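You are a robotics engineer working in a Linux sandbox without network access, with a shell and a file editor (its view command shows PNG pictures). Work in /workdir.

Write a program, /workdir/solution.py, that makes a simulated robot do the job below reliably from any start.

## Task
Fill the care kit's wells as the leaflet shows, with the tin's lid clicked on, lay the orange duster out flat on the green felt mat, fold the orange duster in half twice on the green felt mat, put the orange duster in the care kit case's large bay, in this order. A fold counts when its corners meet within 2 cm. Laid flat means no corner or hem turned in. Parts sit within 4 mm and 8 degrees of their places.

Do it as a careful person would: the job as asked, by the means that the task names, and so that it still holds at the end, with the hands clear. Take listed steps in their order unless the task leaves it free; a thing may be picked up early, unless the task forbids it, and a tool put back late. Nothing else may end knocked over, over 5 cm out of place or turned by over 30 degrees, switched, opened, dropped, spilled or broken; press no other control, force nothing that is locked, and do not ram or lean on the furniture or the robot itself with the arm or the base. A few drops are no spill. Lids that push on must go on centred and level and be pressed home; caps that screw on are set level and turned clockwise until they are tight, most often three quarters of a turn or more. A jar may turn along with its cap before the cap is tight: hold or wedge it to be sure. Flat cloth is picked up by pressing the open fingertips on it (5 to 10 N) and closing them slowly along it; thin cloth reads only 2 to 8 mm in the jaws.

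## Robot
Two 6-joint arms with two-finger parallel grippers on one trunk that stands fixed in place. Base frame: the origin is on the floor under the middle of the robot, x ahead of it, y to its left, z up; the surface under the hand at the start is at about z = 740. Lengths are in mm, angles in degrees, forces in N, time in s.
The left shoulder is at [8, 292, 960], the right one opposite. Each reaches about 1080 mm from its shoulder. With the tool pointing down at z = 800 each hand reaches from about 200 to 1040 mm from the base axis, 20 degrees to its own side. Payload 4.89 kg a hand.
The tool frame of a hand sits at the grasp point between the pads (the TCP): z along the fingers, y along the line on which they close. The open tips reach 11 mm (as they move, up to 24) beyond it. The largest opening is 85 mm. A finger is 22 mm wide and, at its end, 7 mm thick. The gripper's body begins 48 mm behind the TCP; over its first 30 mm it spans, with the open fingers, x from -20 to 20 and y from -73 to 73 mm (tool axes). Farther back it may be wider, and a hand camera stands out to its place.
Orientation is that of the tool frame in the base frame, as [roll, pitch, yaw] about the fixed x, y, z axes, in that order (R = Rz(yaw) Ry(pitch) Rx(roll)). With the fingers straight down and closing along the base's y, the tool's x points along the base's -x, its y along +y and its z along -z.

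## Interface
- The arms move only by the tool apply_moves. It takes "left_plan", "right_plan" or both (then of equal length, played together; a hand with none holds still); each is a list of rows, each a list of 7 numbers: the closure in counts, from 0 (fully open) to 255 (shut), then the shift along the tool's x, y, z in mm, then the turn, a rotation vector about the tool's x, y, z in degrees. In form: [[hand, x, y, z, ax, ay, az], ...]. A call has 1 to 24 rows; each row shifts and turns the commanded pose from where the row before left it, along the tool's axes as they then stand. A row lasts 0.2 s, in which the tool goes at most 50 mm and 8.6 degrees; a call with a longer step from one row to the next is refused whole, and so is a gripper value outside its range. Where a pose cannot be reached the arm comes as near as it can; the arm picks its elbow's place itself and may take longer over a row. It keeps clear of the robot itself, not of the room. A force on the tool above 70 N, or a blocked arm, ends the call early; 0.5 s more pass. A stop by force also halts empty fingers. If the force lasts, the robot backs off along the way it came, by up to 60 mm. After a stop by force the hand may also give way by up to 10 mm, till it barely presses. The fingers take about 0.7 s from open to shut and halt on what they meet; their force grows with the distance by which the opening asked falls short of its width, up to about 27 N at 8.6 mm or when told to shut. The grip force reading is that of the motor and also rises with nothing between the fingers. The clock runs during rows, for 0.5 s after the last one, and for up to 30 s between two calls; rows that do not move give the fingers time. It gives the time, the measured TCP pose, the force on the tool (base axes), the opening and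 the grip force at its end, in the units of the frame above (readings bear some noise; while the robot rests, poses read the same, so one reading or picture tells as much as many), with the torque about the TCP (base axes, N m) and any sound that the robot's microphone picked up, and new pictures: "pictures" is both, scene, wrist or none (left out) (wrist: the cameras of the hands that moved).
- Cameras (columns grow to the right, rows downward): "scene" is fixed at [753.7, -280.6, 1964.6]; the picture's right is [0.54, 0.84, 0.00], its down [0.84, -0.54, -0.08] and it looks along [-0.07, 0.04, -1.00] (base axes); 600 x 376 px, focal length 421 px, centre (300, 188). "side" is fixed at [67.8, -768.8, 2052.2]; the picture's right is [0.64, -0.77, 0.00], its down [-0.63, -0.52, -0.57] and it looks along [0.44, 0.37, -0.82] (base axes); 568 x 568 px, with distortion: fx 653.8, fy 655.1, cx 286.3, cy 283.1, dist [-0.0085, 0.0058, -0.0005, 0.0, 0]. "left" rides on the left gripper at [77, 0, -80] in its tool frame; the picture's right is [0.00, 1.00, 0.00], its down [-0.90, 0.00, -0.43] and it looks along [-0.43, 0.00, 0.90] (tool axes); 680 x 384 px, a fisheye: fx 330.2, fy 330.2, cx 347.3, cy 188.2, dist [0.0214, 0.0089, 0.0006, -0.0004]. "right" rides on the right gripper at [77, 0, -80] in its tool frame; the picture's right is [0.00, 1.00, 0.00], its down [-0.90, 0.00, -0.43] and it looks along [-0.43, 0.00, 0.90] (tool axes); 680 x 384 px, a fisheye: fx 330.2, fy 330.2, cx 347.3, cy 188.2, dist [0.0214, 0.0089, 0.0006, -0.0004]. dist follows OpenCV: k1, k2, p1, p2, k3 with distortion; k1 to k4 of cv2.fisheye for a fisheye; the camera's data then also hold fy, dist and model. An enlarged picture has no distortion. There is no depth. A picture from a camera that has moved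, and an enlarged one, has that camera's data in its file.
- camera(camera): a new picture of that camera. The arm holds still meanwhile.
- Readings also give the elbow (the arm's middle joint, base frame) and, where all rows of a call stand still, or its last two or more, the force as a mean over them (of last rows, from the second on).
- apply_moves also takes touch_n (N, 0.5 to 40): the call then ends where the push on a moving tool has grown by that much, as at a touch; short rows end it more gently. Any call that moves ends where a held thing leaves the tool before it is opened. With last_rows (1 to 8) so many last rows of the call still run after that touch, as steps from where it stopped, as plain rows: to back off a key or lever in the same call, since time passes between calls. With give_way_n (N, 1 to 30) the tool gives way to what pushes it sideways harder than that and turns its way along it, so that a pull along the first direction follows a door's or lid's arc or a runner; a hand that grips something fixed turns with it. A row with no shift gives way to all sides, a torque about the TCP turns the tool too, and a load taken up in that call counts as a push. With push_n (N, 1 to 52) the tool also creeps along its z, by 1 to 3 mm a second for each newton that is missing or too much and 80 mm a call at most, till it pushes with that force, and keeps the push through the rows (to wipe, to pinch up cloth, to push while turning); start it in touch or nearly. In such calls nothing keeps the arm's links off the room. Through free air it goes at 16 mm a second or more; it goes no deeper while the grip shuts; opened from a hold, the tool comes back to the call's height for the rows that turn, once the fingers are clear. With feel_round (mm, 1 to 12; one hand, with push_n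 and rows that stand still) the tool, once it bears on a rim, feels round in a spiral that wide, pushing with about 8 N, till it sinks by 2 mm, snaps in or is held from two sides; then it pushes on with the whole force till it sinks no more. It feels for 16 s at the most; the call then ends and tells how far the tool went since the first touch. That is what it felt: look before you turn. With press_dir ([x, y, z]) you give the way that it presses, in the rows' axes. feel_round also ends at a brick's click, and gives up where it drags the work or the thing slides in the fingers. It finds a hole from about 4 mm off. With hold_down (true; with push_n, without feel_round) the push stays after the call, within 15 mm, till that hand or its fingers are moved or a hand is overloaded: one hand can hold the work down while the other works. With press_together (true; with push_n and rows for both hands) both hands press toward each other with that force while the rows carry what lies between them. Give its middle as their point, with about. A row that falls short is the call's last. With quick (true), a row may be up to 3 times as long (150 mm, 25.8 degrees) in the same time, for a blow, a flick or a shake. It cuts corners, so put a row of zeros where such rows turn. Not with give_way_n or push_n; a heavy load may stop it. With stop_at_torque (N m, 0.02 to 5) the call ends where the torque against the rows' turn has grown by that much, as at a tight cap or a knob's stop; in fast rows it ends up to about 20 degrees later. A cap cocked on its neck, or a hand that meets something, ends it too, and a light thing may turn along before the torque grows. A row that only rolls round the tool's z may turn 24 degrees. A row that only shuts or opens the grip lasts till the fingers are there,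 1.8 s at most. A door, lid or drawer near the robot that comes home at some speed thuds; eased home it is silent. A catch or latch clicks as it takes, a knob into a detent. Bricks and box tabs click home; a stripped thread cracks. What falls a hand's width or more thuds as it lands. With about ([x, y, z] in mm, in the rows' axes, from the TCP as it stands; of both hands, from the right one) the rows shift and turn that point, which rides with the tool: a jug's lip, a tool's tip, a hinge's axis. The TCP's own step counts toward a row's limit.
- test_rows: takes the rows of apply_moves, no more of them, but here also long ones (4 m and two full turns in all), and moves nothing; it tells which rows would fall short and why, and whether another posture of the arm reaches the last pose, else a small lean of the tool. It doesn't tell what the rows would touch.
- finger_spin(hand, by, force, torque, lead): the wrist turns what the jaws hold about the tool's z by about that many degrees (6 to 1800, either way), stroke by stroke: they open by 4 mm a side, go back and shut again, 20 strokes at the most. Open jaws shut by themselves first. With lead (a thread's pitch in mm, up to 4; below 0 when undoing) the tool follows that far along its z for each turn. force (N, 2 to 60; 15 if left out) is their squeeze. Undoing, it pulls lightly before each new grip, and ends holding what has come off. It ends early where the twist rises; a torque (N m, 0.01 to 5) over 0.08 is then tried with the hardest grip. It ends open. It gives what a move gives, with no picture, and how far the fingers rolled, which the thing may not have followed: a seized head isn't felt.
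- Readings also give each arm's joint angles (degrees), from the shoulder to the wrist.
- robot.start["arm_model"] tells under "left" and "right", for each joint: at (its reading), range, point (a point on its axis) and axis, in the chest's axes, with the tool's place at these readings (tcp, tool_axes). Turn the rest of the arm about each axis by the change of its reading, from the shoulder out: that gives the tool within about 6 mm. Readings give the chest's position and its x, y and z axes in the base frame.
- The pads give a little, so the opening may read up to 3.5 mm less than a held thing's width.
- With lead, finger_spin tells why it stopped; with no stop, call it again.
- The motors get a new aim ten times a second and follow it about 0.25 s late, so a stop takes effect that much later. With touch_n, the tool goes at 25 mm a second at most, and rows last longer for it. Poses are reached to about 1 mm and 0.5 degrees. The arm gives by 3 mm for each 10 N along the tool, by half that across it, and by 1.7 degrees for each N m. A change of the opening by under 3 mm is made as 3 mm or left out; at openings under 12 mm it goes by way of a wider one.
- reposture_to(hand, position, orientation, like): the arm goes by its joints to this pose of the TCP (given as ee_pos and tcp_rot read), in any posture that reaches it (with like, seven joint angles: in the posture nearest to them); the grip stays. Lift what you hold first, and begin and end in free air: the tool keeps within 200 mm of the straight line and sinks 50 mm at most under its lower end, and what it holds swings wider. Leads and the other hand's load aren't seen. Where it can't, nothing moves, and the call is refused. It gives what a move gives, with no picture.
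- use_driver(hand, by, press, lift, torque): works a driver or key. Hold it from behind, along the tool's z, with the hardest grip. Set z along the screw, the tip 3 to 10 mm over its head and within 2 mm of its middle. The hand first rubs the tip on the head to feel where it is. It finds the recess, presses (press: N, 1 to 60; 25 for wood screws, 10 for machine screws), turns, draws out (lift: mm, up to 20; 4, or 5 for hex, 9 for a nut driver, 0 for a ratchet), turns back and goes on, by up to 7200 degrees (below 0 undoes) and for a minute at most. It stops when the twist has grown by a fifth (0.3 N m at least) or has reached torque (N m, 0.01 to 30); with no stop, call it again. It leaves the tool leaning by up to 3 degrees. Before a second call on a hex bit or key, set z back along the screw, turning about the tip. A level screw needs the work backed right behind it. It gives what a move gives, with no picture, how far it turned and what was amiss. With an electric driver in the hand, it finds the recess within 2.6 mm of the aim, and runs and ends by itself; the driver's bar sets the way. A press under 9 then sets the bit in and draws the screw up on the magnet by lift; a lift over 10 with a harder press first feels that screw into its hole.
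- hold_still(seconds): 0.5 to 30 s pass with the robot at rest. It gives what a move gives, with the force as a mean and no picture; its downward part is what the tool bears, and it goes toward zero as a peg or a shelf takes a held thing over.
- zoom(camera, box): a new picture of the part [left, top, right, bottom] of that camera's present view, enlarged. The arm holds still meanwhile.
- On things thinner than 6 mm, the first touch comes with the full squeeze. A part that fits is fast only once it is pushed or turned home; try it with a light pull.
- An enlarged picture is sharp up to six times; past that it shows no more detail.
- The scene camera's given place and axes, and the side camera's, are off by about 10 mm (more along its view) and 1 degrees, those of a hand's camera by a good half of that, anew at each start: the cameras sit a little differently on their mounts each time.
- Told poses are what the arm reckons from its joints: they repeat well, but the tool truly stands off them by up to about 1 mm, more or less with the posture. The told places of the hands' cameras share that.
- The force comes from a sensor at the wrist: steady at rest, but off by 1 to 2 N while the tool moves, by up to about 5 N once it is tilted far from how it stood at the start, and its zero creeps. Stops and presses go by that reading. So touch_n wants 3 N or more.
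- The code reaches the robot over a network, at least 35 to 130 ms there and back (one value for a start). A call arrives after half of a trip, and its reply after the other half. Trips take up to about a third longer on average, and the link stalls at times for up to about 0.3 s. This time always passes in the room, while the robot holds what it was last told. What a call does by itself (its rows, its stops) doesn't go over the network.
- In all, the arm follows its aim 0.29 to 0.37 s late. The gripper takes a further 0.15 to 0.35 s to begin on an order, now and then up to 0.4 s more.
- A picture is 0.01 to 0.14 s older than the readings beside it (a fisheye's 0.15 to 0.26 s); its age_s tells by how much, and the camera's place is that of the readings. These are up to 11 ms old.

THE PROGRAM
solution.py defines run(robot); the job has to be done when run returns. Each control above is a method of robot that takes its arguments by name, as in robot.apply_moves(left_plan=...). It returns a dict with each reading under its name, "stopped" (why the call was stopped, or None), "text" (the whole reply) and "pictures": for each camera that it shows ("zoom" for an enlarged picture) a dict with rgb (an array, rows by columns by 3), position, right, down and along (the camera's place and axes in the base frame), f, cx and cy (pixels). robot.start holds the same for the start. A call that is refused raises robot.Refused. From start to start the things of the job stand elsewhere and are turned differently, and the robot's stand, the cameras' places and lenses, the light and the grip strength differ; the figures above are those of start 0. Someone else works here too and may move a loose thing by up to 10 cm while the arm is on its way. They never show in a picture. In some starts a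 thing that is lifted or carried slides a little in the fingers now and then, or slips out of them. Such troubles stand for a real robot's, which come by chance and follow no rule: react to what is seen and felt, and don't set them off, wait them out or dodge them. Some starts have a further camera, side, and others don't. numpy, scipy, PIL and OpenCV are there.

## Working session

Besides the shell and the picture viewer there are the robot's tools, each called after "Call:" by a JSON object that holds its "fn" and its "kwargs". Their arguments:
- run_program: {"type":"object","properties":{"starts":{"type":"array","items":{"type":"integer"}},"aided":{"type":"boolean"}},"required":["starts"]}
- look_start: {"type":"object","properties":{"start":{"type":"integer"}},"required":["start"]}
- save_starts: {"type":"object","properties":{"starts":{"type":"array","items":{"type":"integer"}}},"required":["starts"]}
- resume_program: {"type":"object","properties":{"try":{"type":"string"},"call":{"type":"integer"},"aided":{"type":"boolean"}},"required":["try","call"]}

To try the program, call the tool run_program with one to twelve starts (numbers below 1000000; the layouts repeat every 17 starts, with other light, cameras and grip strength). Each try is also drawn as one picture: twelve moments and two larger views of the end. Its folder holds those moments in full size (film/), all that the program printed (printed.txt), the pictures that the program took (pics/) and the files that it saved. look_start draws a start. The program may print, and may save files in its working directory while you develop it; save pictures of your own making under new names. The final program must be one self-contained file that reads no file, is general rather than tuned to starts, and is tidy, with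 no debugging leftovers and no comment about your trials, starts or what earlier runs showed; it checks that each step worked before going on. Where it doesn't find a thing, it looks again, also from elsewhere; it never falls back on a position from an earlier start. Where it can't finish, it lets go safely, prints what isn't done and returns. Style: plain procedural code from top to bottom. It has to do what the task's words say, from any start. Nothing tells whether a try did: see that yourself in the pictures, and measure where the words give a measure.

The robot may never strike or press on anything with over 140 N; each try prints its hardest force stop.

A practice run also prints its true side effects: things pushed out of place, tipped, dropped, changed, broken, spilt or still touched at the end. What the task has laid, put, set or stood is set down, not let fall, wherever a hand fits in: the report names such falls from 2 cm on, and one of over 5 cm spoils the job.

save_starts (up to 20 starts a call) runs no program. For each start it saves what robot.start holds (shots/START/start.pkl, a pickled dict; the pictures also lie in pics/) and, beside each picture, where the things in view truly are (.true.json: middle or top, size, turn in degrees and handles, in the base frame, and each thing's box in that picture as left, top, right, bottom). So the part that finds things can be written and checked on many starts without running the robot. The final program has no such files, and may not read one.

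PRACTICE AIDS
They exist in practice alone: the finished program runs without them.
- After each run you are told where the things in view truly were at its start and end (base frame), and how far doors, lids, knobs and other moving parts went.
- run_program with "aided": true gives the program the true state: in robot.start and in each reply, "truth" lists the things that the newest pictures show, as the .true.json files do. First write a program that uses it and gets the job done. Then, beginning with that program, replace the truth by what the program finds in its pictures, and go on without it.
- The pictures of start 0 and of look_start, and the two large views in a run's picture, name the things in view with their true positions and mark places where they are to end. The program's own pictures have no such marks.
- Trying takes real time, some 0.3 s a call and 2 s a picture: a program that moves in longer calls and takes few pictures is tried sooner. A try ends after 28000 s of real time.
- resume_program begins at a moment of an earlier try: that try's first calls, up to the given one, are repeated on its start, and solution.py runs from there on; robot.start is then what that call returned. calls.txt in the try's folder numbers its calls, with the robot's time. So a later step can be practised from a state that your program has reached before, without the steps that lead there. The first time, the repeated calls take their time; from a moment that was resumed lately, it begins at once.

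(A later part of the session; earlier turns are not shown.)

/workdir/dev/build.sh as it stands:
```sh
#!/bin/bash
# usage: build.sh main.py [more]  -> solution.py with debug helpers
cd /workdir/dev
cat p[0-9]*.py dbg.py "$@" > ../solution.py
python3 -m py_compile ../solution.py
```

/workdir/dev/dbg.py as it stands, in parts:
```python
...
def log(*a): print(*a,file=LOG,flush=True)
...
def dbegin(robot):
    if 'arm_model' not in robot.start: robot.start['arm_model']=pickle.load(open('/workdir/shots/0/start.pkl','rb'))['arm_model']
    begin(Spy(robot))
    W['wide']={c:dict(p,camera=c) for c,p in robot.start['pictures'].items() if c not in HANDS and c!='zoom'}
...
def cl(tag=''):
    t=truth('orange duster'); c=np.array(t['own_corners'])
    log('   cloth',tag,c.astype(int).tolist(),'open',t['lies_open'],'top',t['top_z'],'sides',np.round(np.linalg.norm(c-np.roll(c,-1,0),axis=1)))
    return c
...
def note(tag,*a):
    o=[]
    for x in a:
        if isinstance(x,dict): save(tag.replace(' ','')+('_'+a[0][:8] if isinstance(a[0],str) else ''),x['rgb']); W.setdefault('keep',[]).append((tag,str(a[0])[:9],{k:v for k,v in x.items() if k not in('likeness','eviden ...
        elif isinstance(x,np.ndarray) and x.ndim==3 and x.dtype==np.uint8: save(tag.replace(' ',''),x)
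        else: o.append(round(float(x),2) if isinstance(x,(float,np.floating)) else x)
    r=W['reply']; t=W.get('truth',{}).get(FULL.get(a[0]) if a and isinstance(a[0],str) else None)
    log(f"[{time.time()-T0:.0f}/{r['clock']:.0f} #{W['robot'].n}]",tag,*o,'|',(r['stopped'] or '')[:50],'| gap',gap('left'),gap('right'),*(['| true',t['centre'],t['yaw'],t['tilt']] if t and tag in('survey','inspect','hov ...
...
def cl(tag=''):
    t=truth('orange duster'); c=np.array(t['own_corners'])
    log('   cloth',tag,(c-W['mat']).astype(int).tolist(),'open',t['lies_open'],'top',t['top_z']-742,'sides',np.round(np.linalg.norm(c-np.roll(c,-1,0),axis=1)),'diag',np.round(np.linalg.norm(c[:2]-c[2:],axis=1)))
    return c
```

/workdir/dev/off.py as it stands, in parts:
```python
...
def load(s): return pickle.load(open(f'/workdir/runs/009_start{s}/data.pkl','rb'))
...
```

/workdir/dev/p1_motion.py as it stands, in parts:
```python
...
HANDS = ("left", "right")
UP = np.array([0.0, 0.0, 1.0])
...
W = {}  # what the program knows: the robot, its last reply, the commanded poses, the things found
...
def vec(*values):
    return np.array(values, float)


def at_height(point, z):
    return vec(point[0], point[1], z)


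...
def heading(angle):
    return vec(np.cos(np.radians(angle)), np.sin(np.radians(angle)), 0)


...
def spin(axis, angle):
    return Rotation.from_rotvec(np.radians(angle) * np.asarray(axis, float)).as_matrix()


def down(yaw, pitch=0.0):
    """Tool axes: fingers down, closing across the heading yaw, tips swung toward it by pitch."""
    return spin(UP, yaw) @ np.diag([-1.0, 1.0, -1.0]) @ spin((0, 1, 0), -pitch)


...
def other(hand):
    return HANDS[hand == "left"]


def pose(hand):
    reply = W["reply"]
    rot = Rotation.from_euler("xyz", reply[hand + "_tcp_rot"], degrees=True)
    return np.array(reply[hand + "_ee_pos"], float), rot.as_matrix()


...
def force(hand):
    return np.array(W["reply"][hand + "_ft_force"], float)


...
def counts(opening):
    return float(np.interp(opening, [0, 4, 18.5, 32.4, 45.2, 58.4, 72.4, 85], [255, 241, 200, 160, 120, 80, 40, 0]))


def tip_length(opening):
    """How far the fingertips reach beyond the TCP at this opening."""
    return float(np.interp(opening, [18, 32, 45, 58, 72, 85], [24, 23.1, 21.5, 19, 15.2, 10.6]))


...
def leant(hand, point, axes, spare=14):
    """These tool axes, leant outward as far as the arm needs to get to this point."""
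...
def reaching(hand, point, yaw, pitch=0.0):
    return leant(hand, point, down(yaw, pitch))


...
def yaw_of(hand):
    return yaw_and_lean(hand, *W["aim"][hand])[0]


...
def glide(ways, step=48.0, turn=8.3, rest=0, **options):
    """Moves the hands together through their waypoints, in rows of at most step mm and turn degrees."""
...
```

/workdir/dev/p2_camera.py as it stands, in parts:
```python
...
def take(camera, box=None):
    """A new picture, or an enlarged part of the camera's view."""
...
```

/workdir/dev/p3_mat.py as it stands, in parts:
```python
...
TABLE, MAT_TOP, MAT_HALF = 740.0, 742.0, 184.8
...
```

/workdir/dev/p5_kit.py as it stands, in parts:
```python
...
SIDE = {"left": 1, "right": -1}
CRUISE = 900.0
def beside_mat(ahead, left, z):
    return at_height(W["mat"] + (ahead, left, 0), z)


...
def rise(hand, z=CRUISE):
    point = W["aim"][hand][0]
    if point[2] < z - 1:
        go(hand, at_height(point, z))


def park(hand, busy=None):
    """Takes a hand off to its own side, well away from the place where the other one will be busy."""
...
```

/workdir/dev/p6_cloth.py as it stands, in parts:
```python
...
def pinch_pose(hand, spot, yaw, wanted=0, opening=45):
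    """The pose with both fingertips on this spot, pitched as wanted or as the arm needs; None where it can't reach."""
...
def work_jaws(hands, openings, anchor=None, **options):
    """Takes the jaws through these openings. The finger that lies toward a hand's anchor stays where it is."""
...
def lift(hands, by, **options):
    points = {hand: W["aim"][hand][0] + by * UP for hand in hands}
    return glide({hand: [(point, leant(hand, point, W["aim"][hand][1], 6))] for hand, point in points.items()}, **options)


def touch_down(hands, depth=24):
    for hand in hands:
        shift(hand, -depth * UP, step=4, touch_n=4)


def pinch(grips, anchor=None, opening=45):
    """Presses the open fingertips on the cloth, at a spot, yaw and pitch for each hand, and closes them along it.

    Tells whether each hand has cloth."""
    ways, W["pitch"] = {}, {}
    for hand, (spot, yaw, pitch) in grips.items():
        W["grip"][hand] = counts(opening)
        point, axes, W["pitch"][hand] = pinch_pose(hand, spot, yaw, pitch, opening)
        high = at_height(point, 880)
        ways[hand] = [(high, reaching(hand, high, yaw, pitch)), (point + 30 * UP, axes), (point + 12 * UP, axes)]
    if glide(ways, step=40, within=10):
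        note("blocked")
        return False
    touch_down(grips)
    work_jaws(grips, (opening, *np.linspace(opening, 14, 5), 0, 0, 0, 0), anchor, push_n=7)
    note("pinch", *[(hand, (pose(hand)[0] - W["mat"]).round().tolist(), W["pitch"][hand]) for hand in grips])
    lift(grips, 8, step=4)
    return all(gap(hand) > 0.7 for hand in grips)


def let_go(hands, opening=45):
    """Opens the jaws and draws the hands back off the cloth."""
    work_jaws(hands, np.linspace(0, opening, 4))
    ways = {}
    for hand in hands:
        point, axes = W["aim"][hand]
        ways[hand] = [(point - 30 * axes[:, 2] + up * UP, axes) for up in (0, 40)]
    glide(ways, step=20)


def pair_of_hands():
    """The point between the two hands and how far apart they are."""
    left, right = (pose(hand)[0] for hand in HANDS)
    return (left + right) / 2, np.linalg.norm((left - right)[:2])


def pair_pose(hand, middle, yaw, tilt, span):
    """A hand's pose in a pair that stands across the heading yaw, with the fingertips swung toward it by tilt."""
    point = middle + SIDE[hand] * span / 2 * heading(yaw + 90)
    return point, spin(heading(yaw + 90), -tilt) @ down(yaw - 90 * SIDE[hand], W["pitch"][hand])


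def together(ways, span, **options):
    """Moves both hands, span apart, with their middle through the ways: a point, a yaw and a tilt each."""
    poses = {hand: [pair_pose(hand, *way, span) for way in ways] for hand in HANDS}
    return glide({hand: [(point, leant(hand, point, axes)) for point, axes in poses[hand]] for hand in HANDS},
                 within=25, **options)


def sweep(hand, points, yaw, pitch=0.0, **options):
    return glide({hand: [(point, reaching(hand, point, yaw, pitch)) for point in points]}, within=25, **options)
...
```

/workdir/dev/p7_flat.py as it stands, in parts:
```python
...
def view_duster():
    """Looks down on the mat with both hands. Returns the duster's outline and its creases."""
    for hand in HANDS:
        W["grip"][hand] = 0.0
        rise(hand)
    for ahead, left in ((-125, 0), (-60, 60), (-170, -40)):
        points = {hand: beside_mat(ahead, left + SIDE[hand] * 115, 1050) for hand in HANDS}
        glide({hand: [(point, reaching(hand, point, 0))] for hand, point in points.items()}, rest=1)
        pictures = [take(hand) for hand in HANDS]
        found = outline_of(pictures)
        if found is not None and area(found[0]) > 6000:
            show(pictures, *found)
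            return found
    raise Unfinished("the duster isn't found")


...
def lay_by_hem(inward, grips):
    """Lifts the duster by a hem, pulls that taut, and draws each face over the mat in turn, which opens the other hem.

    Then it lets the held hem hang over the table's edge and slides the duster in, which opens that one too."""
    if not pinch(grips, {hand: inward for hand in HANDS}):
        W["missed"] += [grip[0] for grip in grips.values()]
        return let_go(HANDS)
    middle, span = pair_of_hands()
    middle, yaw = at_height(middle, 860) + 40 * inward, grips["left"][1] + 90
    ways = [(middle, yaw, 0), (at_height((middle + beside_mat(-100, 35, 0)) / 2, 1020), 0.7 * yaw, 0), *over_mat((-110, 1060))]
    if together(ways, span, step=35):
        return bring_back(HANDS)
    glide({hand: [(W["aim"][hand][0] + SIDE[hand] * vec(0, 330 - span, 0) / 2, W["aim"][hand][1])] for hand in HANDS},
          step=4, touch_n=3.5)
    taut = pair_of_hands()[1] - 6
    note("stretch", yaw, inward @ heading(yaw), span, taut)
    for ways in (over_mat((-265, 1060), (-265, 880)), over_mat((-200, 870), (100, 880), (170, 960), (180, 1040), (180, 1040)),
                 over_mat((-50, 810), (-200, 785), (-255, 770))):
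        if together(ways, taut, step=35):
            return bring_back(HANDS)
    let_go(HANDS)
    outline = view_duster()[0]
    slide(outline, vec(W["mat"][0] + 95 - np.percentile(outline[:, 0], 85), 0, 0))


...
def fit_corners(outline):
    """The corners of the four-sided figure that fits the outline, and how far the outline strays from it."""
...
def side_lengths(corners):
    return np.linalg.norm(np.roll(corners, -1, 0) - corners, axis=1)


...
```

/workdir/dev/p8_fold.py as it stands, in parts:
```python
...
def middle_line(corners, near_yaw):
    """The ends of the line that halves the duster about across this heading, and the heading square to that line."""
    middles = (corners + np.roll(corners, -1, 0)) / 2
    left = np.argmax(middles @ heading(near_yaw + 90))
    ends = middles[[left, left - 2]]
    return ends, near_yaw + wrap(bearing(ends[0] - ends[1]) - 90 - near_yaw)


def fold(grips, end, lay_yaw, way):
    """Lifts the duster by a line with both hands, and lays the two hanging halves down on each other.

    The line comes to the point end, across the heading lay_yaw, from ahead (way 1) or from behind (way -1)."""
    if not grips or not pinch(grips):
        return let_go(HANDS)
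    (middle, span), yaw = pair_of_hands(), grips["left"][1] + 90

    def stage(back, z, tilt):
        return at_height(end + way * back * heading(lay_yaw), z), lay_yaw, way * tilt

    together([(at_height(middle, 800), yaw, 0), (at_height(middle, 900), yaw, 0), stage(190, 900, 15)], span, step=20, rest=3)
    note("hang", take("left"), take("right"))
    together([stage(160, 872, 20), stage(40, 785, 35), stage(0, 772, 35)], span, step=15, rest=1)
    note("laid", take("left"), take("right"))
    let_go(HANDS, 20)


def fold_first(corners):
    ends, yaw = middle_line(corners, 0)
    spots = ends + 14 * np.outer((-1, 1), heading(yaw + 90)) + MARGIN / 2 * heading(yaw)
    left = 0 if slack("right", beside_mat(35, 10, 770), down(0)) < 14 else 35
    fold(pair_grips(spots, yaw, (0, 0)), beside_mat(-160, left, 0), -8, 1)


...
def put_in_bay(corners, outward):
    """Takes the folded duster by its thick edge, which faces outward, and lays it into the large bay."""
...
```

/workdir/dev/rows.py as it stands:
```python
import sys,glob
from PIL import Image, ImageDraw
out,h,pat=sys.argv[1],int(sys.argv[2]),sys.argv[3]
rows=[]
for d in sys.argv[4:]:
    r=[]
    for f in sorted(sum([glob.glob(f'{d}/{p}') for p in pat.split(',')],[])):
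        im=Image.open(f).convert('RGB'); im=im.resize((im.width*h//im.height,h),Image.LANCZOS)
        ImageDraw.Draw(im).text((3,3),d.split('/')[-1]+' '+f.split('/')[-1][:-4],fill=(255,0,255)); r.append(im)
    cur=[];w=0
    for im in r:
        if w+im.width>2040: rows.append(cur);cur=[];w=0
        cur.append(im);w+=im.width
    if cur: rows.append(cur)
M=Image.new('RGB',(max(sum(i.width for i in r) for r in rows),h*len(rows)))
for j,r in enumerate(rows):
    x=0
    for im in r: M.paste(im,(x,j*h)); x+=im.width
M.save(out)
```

View /workdir/pics/b.png

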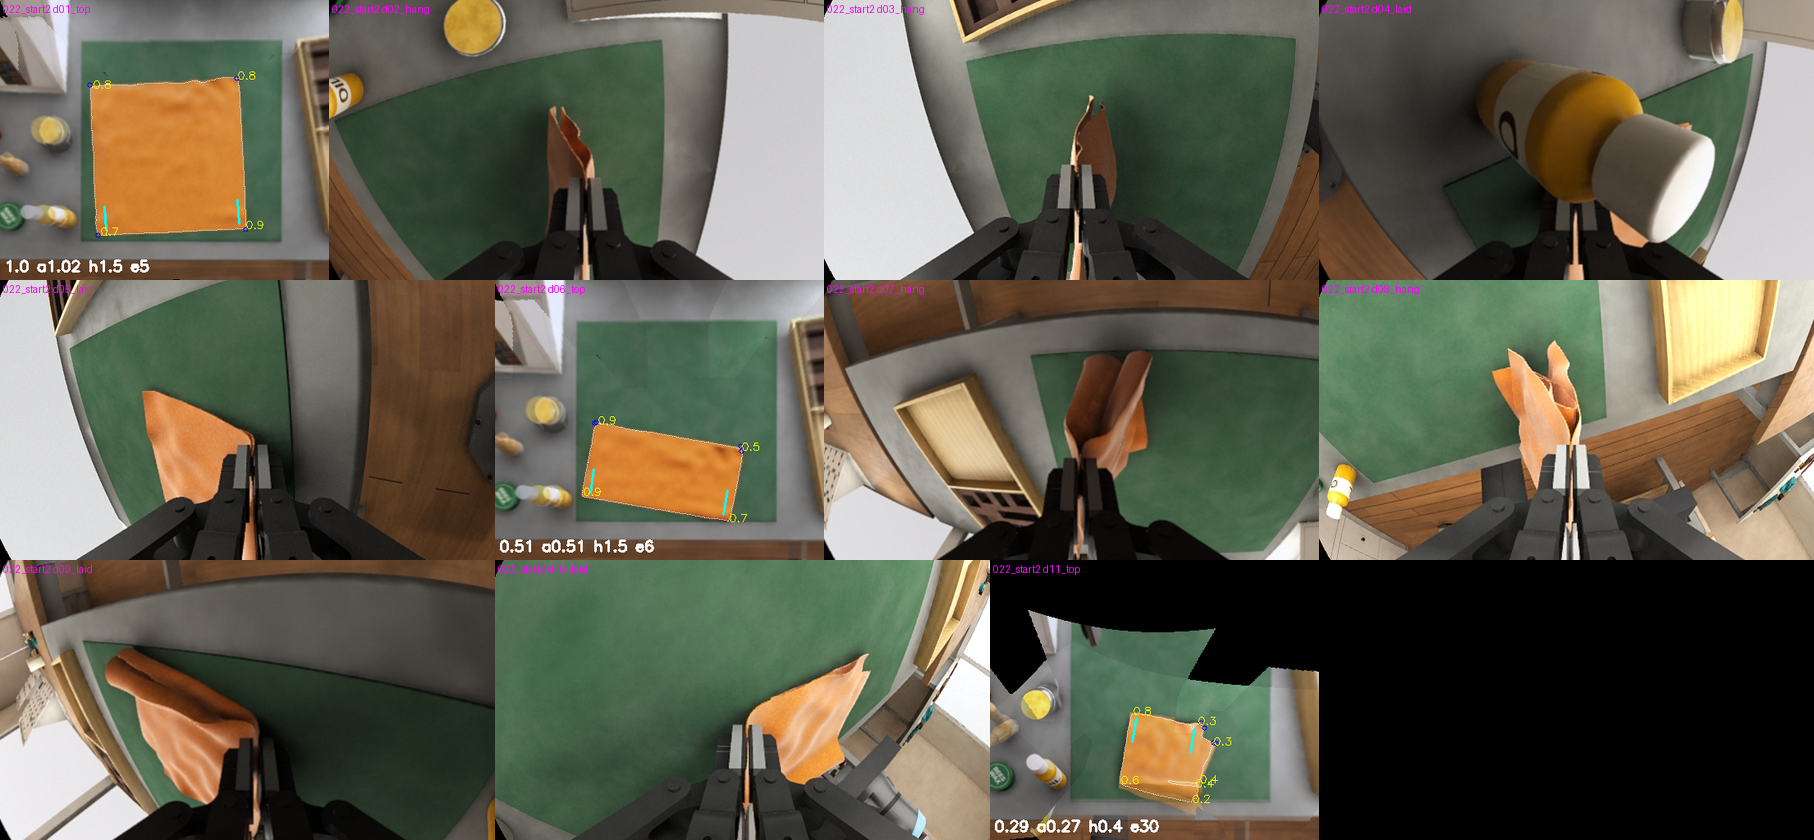

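```bash
cd /workdir/dev; cat > y4.py <<'EOF'
FROM='020_start2'
def crop(h):
    return take(h,[235,120,465,330])
def run(robot):
    dbegin(robot); log('wall',time.strftime('%X'))
    try:
        W.update(pickle.load(open(f'/workdir/runs/{FROM}/views.pkl','rb'))[-1]['W']); W['missed']=[]
        outline,_=view_duster(); corners,_=fit_corners(outline)
        ends,yaw=middle_line(corners,82); out=-heading(yaw+90); along=heading(yaw); h='right'
        park('left')
        for tag,where,inside,kind,push,op in (('p15',85,14,0,15,45),('p30',20,14,0,30,45),('edge',-45,13,1,7,40),('edge30',-100,9,1,7,30)):
            spot=ends[1]+where*along-inside*out
            W['grip'][h]=counts(op)
            axes=down(yaw+90) if kind==0 else spin(np.cross(UP,out),4)@down(yaw)
            point=at_height(spot,MAT_TOP+3)-tip_length(op)*axes[:,2]
            glide({h:[(point+u*UP,axes) for u in (90,14)]}); touch_down([h])
            anchor={h:-out} if kind else None
            work_jaws([h],(op,op,op,op),push_n=push)
            note(tag,pose(h)[0]-W['mat'],force(h),crop(h))
            work_jaws([h],(op,*np.linspace(op,14,5),0,0,0,0),anchor,push_n=push)
            note(tag+'shut',pose(h)[0]-W['mat'],force(h),crop(h))
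            lift([h],10,step=4); note(tag+'10')
            lift([h],35,step=8,rest=2); note(tag+'45',crop(h))
            lift([h],-33,step=8); touch_down([h],16)
            work_jaws([h],np.linspace(0,op+15,7),anchor,push_n=5); lift([h],60,step=20); note(tag+'open',take(h))
            cl()
    except Exception:
        import traceback; log(traceback.format_exc())
    log('wall',time.strftime('%X'))
EOF
./build.sh y4.py; sed -n '104,110p' ../runs/022_start2/calls.txt; head -3 ../runs/022_start2/calls.txt
```

```text
104 201.2 s apply_moves
105 202.9 s apply_moves
106 206.2 s apply_moves
107 206.2 s camera
108 206.2 s camera
109 212.0 s apply_moves
110 213.3 s apply_moves
1 2.6 s apply_moves
2 4.9 s apply_moves
3 5.0 s camera
```

Call:
{"fn": "resume_program", "kwargs": {"try": "022_start2", "call": 108, "aided": true}}

```text
start 2: the program ran to its end; ended at 296 s after 60 calls; force stops 0; side effects: none; picture: runs/023_start2/film.png
truly, at the start (base frame, mm): care kit case middle [733.0, -458.0, 753.0], turned 100.0 degrees; beeswax tin middle [724.0, 96.0, 755.0], turned -99.0 degrees; buffing brush middle [666.0, 419.0, 755.0], turned -101.0 degrees; leather oil bottle middle [575.0, 79.0, 778.0], turned 21.0 degrees; leather dye bottle middle [731.0, 216.0, 774.0], turned 112.0 degrees; wool dauber middle [668.0, 167.0, 766.0], turned -107.0 degrees; edge slicker middle [546.0, 371.0, 754.0], turned 119.0 degrees; suede eraser middle [636.0, 263.0, 757.0], turned 163.0 degrees; beeswax tin lid middle [580.0, 184.0, 744.0], turned -143.0 degrees; orange duster middle [633.0, 24.0, 759.0], its own corners [[569.0, 42.0, 743.0], [619.0, 11.0, 744.0], [628.0, -45.0, 748.0], [617.0, 138.0, 741.0]], 27% lying open; green felt mat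 top [720.0, -130.0, 742.0], turned -90.0 degrees; care kit case's large bay top [656.0, -471.0, 746.0], turned 100.0 degrees
truly, at the end (base frame, mm): care kit case middle [733.0, -458.0, 753.0], turned 100.0 degrees; beeswax tin middle [724.0, 96.0, 755.0], turned -99.0 degrees; buffing brush middle [666.0, 419.0, 755.0], turned -101.0 degrees; leather oil bottle middle [575.0, 79.0, 778.0], turned 21.0 degrees; leather dye bottle middle [731.0, 216.0, 774.0], turned 112.0 degrees; wool dauber middle [668.0, 167.0, 766.0], turned -107.0 degrees; edge slicker middle [546.0, 371.0, 754.0], turned 119.0 degrees; suede eraser middle [636.0, 263.0, 757.0], turned 163.0 degrees; beeswax tin lid middle [580.0, 184.0, 744.0], turned -143.0 degrees; orange duster middle [637.0, -103.0, 746.0], its own corners [[715.0, 18.0, 743.0], [719.0, -3.0, 744.0], [716.0, -213.0, 749.0], [667.0, -245.0, 744.0]], 49% lying open; green felt mat top [720.0, -130.0, 742.0], turned -90.0 degrees; care kit case's large bay top [656.0, -471.0, 746.0], turned 100.0 degrees; kit leaflet middle [907.0, 290.0, 873.0], turned -92.0 degrees
```

```bash
cd /workdir; d=$(ls -d runs/* | tail -1); cut -c1-150 $d/log.txt; python3 dev/rows.py pics/b.png 330 'd0[2-9]*.png,d1*.png' $d
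```

```text
wall 21:55:29
   cloth  [[-5, 147, 1], [-4, 145, 3], [-57, -120, 7], [-48, -119, 1]] open 0.51 top 10.0 sides [  3. 271.  11. 270.] diag [273. 269.]
[118/219 #8] p15 [-25.4  96.9  23.8] [-1.4 -0.2 14.8] |  | gap 85.1 46.0
[139/224 #10] p15shut [-24.6  96.9  26.4] [ 0.6  0.3 13.9] |  | gap 85.1 2.1
[145/225 #11] SHORT right [-26.1  96.5  28.7] [-1.5 -0.4 -7.7] 0.58  |  | gap 85.1 2.1
[145/225 #11] p1510 |  | gap 85.1 2.1
[154/227 #13] p1545 |  | gap 85.1 2.1
[202/240 #18] p15open |  | gap 85.1 60.4
   cloth  [[-5, 147, 1], [-4, 127, 2], [-22, -100, 4], [-47, -118, 1]] open 0.5 top 16.0 sides [ 20. 229.  31. 269.] diag [249. 250.]
[212/244 #22] p30 [-39.   34.6  23.3] [-5.7  0.7 27.3] |  | gap 85.1 47.7
[227/249 #24] p30shut [-36.1  35.6  26.5] [ 0.1  2.7 29.4] |  | gap 85.1 9.7
[234/250 #25] SHORT right [-36.5  35.5  26.6] [-0.4 -0.1 -9.9] 0.46  |  | gap 85.1 9.7
[234/250 #25] p3010 |  | gap 85.1 9.7
[241/252 #26] SHORT right [-39.1  34.4  56. ] [-2.6 -1.1 -5.6] 0.68  |  | gap 85.1 9.1
[243/252 #27] p3045 |  | gap 85.1 9.1
[266/259 #32] p30open |  | gap 85.1 59.7
   cloth  [[-5, 147, 1], [-1, 126, 2], [-5, -77, 5], [-47, -118, 1]] open 0.49 top 19.0 sides [ 21. 204.  59. 269.] diag [225. 249.]
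[282/266 #36] edge [-47.4 -30.   26.1] [ 0.1 -0.9  5.5] |  | gap 85.1 40.1
[300/268 #38] edgeshut [-66.9 -26.3  28.2] [ 1.6 -0.4  7.5] |  | gap 85.1 1.5
[309/270 #39] edge10 |  | gap 85.1 1.5
[321/272 #41] edge45 |  | gap 85.1 1.5
[349/279 #46] edgeopen |  | gap 85.1 54.7
   cloth  [[-5, 147, 1], [-1, 126, 2], [-15, -80, 8], [-48, -114, 1]] open 0.49 top 21.0 sides [ 21. 208.  48. 266.] diag [228. 246.]
[359/283 #50] edge30 [-54.5 -84.9  26.5] [-0.7 -1.8  6.7] |  | gap 85.1 29.3
[371/286 #52] edge30shut [-67.8 -82.3  26.3] [ 2.8 -0.1  4.8] |  | gap 85.1 0.4
[375/288 #53] edge3010 |  | gap 85.1 0.4
[384/290 #55] edge3045 |  | gap 85.1 0.4
[406/296 #60] edge30open |  | gap 85.1 45.2
   cloth  [[-5, 147, 1], [-1, 126, 2], [-4, -83, 7], [-53, -115, 2]] open 0.49 top 19.0 sides [ 21. 210.  59. 267.] diag [231. 248.]
wall 22:00:40
```

View /workdir/pics/b.png

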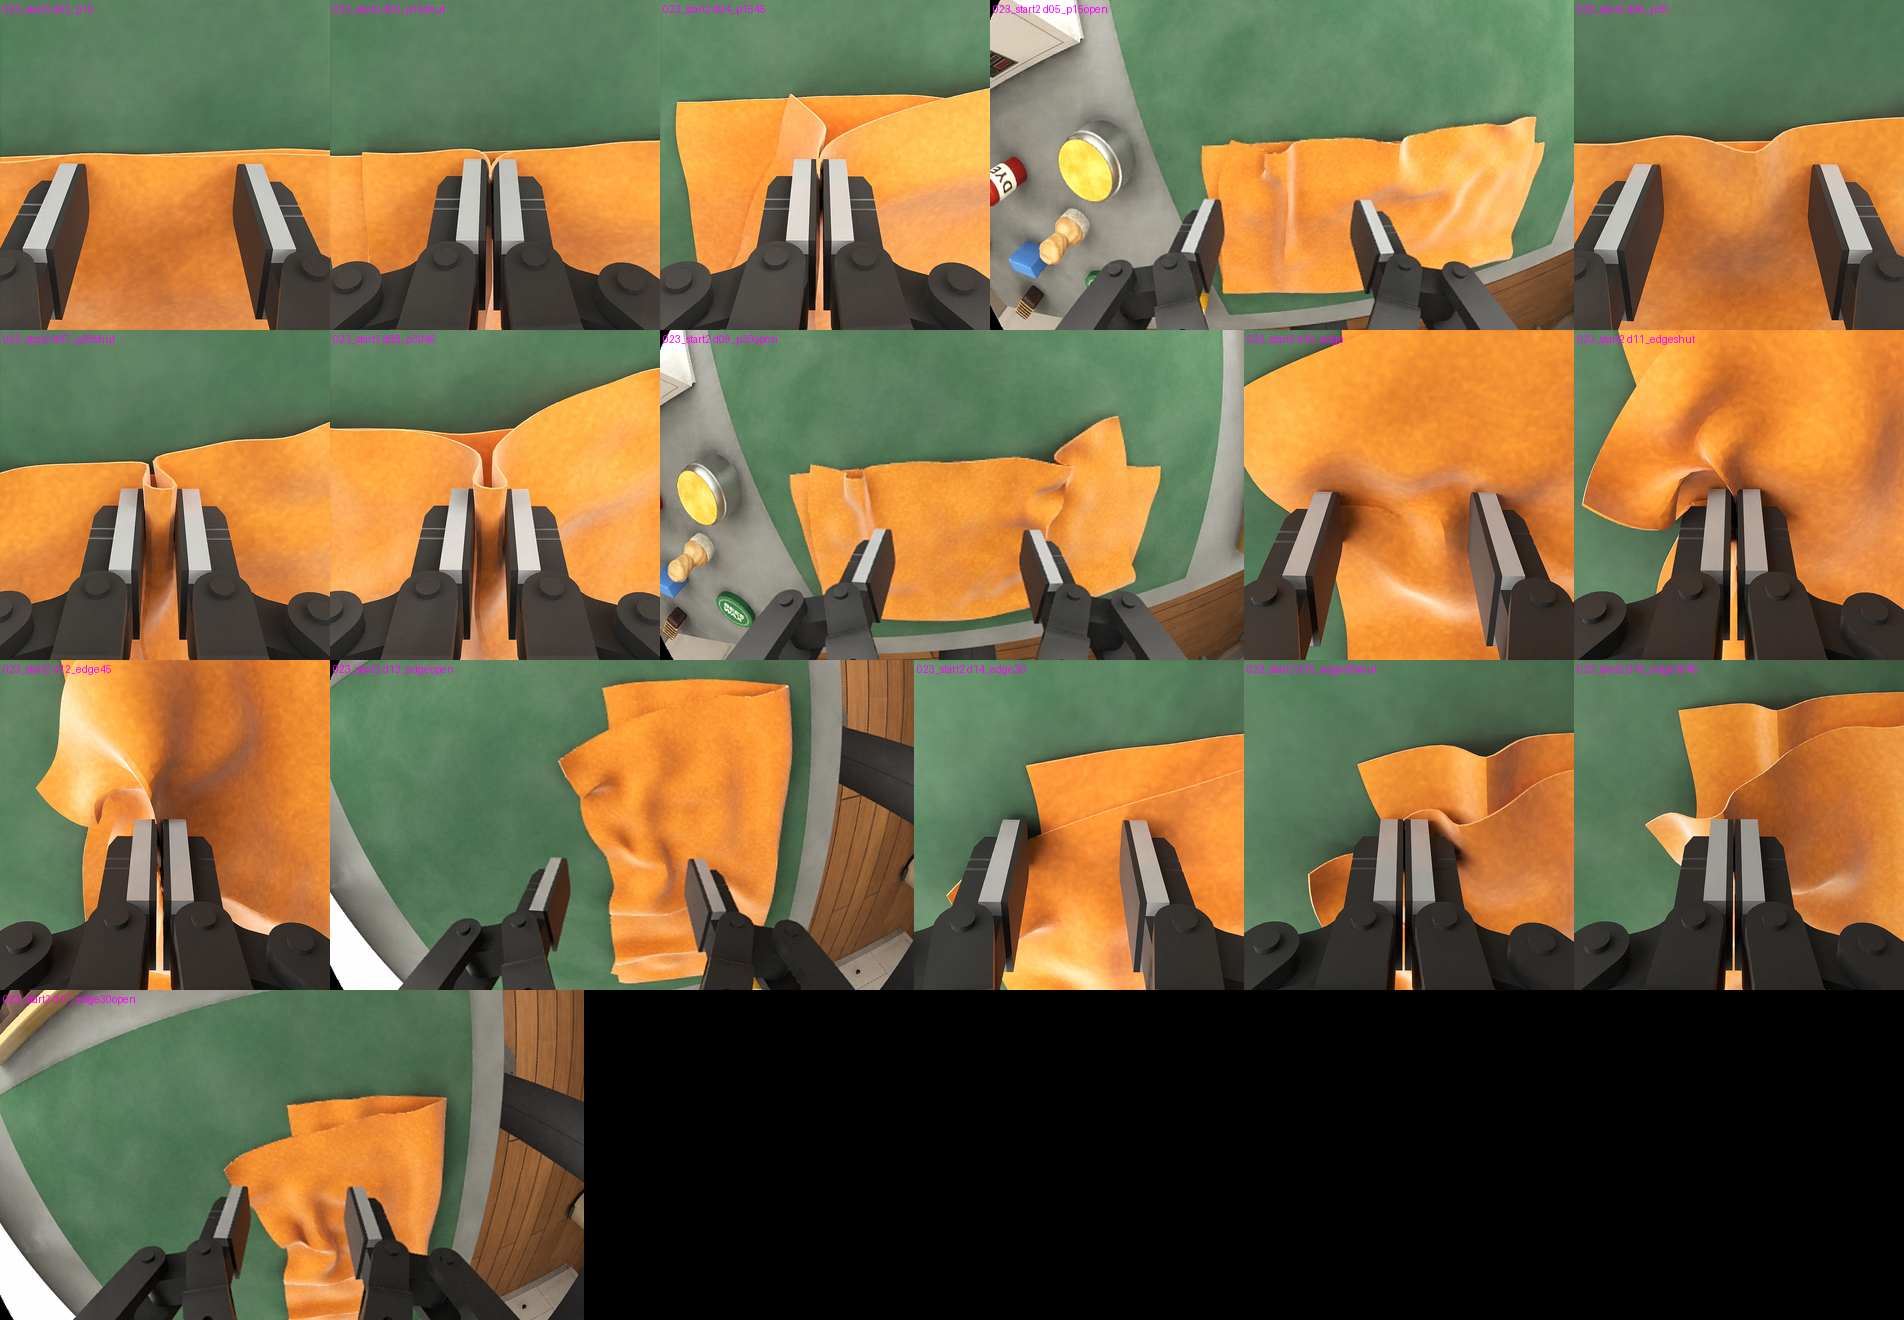

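```bash
cd /workdir/dev; python3 - <<'EOF'
s=open('p6_cloth.py').read()
a=s.index('def pair_of_hands('); b=s.index('def together(')
s=s[:a]+'''def pair_of_hands():
    """The point between the two hands and how far apart they are."""
    left, right = (pose(hand)[0] for hand in HANDS)
    return (left + right) / 2, np.linalg.norm((left - right)[:2])


def link_hands(yaw):
    """Notes how the hands stand in a pair across the heading yaw, so that they can be moved as one."""
    middle = pair_of_hands()[0]
    W["link"] = {hand: (spin(UP, -yaw) @ (pose(hand)[0] - middle), spin(UP, -yaw) @ pose(hand)[1]) for hand in HANDS}
    return middle


def pair_pose(hand, middle, yaw, tilt):
    """A hand's pose in the pair when that stands across the heading yaw, the fingertips swung toward it by tilt."""
    turn = spin(heading(yaw + 90), -tilt) @ spin(UP, yaw)
    return middle + turn @ W["link"][hand][0], turn @ W["link"][hand][1]


'''+s[b:]
s=s.replace('''def together(ways, span, **options):
    """Moves both hands, span apart, with their middle through the ways: a point, a yaw and a tilt each."""
    poses = {hand: [pair_pose(hand, *way, span) for way in ways] for hand in HANDS}''','''def together(ways, **options):
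    """Moves the pair of hands with its middle through the ways: a point, a yaw and a tilt each."""
    poses = {hand: [pair_pose(hand, *way) for way in ways] for hand in HANDS}''')
s=s.replace('''    return glide({hand: [(point, leant(hand, point, W["aim"][hand][1], 6))] for hand, point in points.items()}, **options)
''','''    glide({hand: [(point, leant(hand, point, W["aim"][hand][1], 6))] for hand, point in points.items()}, **options)
    W["aim"].update({hand: pose(hand) for hand in hands})
''')
s=s.replace('''    glide(ways, step=20)

''','''    glide(ways, step=20)
    W["aim"].update({hand: pose(hand) for hand in hands})

''')
s=s.replace("lift(grips, 8, step=4)","lift(grips, 10, step=4)")
open('p6_cloth.py','w').write(s)

s=open('p7_flat.py').read()
s=s.replace('''    middle, span = pair_of_hands()
    middle, yaw = at_height(middle, 860) + 40 * inward, grips["left"][1] + 90
''','''    yaw, span = grips["left"][1] + 90, pair_of_hands()[1]
    middle = at_height(link_hands(yaw), 860) + 40 * inward
''')
s=s.replace("together(ways, span, step=35)","together(ways, step=35)").replace("together(ways, taut, step=35)","together(ways, step=35)")
s=s.replace('''    taut = pair_of_hands()[1] - 6
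''','''    taut = pair_of_hands()[1] - 6
    W["link"] = {hand: (vec(0, SIDE[hand] * taut / 2, 0), W["link"][hand][1]) for hand in HANDS}
''')
s=s.replace('''    for hand in HANDS:
        W["grip"][hand] = 0.0
        rise(hand)
    for ahead''','''    for hand in HANDS:
        rise(hand) if pair_of_hands()[1] > 300 else None
    if pair_of_hands()[1] <= 300:
        middle, span = pair_of_hands()
        points = {hand: at_height(middle + (pose(hand)[0] - middle) * max(1, 240 / span), CRUISE) for hand in HANDS}
        glide({hand: [(point, reaching(hand, point, yaw_of(hand)))] for hand, point in points.items()}, within=25)
    W["grip"].update(left=0.0, right=0.0)
    for ahead''')
open('p7_flat.py','w').write(s)

s=open('p8_fold.py').read()
a=s.index('def fold('); b=s.index('def fold_first(')
s=s[:a]+'''def hang_and_lay(yaw, end, lay_yaw, way):
    """Lifts the duster by the line between the hands, and lays the two hanging halves down on each other.

    The line comes to the point end, across the heading lay_yaw, from ahead (way 1) or from behind (way -1)."""
    middle = link_hands(yaw)

    def stage(back, z, tilt):
        return at_height(end + way * back * heading(lay_yaw), z), lay_yaw, way * tilt

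    together([(at_height(middle, 800), yaw, 0), (at_height(middle, 900), yaw, 0), stage(190, 900, 15)], step=20, rest=3)
    note("hang", take("left"), take("right"))
    together([stage(160, 872, 20), stage(40, 785, 35), stage(0, 772, 35)], step=15, rest=1)
    note("laid", take("left"), take("right"))
    let_go(HANDS, 20)


def fold(grips, end, lay_yaw, way):
    if not grips or not pinch(grips):
        return let_go(HANDS)
    hang_and_lay(grips["left"][1] + 90, end, lay_yaw, way)


'''+s[b:]
open('p8_fold.py','w').write(s)
EOF
cat > y5.py <<'EOF'
FROM='020_start2'; OPEN=40; ROLL=3
def crop(h): return take(h,[200,100,500,330])
def shape(tag):
    outline,_=view_duster(); corners,astray=fit_corners(outline); note(tag,side_lengths(corners),astray); return corners
def run(robot):
    dbegin(robot); log('wall',time.strftime('%X'))
    try:
        W.update(pickle.load(open(f'/workdir/runs/{FROM}/views.pkl','rb'))[-1]['W']); W['missed']=[]
        corners=shape('begin')
        ends,yaw=middle_line(corners,82); out=-heading(yaw+90); way=-1; op=42
        axes=spin(np.cross(UP,out),1.5)@down(yaw if way<0 else yaw-180)
        point=at_height(ends[1]-(op/2-6)*out,MAT_TOP+3)-tip_length(op)*axes[:,2]
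        lp,la,_=pinch_pose('left',ends[0]+10*out,yaw-90,20)
        W['grip'].update(left=counts(45),right=counts(op))
        glide({'right':[(point+u*UP+d*out,axes) for u,d in ((130,30),(60,0),(12,0))],'left':[(lp+u*UP-d*out,la) for u,d in ((130,30),(60,0),(12,0))]})
        touch_down(['right']); note('edge',crop('right'))
        work_jaws(['right'],(op,op,*np.linspace(op,14,5),0,0,0,0),{'right':-out},push_n=9)
        note('shut',crop('right'),crop('left'))
        touch_down(['left']); work_jaws(['left'],(45,*np.linspace(45,14,5),0,0,0,0),push_n=7)
        lift(HANDS,10,step=4); lift(HANDS,25,step=8); note('up',crop('right'),crop('left'))
        hang_and_lay(yaw,beside_mat(-85,20-65*way,0),82,way)
        corners=shape('fold2')
        if side_lengths(corners).max()<175: put_in_bay(corners,-way*heading(82)); cl('end')
    except Exception:
        import traceback; log(traceback.format_exc())
    log('wall',time.strftime('%X'))
EOF
./build.sh y5.py
```

```text
(no output)
```

Call:
{"fn": "resume_program", "kwargs": {"try": "022_start2", "call": 108, "aided": true}}

```text
start 2: the program ran to its end; ended at 288 s after 46 calls; force stops 0; side effects: none; picture: runs/024_start2/film.png
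truly, at the start (base frame, mm): care kit case middle [733.0, -458.0, 753.0], turned 100.0 degrees; beeswax tin middle [724.0, 96.0, 755.0], turned -99.0 degrees; buffing brush middle [666.0, 419.0, 755.0], turned -101.0 degrees; leather oil bottle middle [575.0, 79.0, 778.0], turned 21.0 degrees; leather dye bottle middle [731.0, 216.0, 774.0], turned 112.0 degrees; wool dauber middle [668.0, 167.0, 766.0], turned -107.0 degrees; edge slicker middle [546.0, 371.0, 754.0], turned 119.0 degrees; suede eraser middle [636.0, 263.0, 757.0], turned 163.0 degrees; beeswax tin lid middle [580.0, 184.0, 744.0], turned -143.0 degrees; orange duster middle [633.0, 24.0, 759.0], its own corners [[569.0, 42.0, 743.0], [619.0, 11.0, 744.0], [628.0, -45.0, 748.0], [617.0, 138.0, 741.0]], 27% lying open; green felt mat top [720.0, -130.0, 742.0], turned -90.0 degrees; care kit case's large bay top [656.0, -471.0, 746.0], turned 100.0 degrees
truly, at the end (base frame, mm): care kit case middle [733.0, -458.0, 753.0], turned 100.0 degrees; beeswax tin middle [724.0, 96.0, 755.0], turned -99.0 degrees; buffing brush middle [666.0, 419.0, 755.0], turned -101.0 degrees; leather oil bottle middle [575.0, 80.0, 778.0], turned 20.0 degrees; leather dye bottle middle [731.0, 216.0, 774.0], turned 112.0 degrees; wool dauber middle [668.0, 167.0, 766.0], turned -107.0 degrees; edge slicker middle [546.0, 371.0, 754.0], turned 119.0 degrees; suede eraser middle [636.0, 263.0, 757.0], turned 163.0 degrees; beeswax tin lid middle [580.0, 184.0, 744.0], turned -143.0 degrees; orange duster middle [657.0, -467.0, 755.0], its own corners [[705.0, -405.0, 747.0], [668.0, -426.0, 748.0], [699.0, -378.0, 758.0], [710.0, -406.0, 747.0]], 25% lying open; green felt mat top [720.0, -130.0, 742.0],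 turned -90.0 degrees; care kit case's large bay top [656.0, -471.0, 746.0], turned 100.0 degrees; kit leaflet middle [907.0, 290.0, 873.0], turned -92.0 degrees
```

```bash
cd /workdir; d=$(ls -d runs/* | tail -1); cut -c1-150 $d/log.txt; python3 dev/rows.py pics/b.png 270 'd0[2-9]*.png,d1*.png' $d
```

```text
wall 22:02:55
   cloth  [[-5, 147, 1], [-4, 145, 3], [-57, -120, 7], [-48, -119, 1]] open 0.51 top 10.0 sides [  3. 271.  11. 270.] diag [273. 269.]
[6/210 #4] begin [135.  275.5 136.1 274.9] 5.68 |  | gap 85.1 85.1
[14/215 #7] edge | stopped in row 6 (right hand): the force on the to | gap 45.2 42.4
[29/218 #10] shut |  | gap 45.2 3.6
[92/232 #16] up |  | gap 2.5 3.6
[112/236 #17] SHORT left [-156.4  -55.9  157.5] [ 1.2 40.4  0.5] 4.89  |  | gap 2.5 3.6
[116/236 #19] hang |  | gap 2.5 3.6
[147/240 #22] laid |  | gap 2.5 3.6
   cloth  [[-13, -20, 1], [-12, -14, 1], [2, -23, 6], [6, -13, 1]] open 0.25 top 42.0 sides [ 6. 18. 12. 21.] diag [17. 19.]
[173/249 #28] fold2 [137.3 151.  121.9 131.5] 19.03 |  | gap 84.7 85.1
[184/256 #32] edge [-82.3  77.   24.4] | stopped in row 6 (right hand): the force on the to | gap 84.7 40.5
[198/258 #34] edge shut |  | gap 84.7 4.4
[230/266 #37] packet |  | gap 84.7 2.9
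[278/276 #40] over bay |  | gap 84.7 2.5
[312/280 #42] in bay |  | gap 84.7 2.5
[330/288 #46] bay |  | gap 84.7 23.9
   cloth end [[-15, -275, 5], [-52, -296, 6], [-21, -248, 16], [-10, -276, 5]] open 0.25 top 32.0 sides [43. 58. 32.  5.] diag [30. 47.]
wall 22:08:23
```

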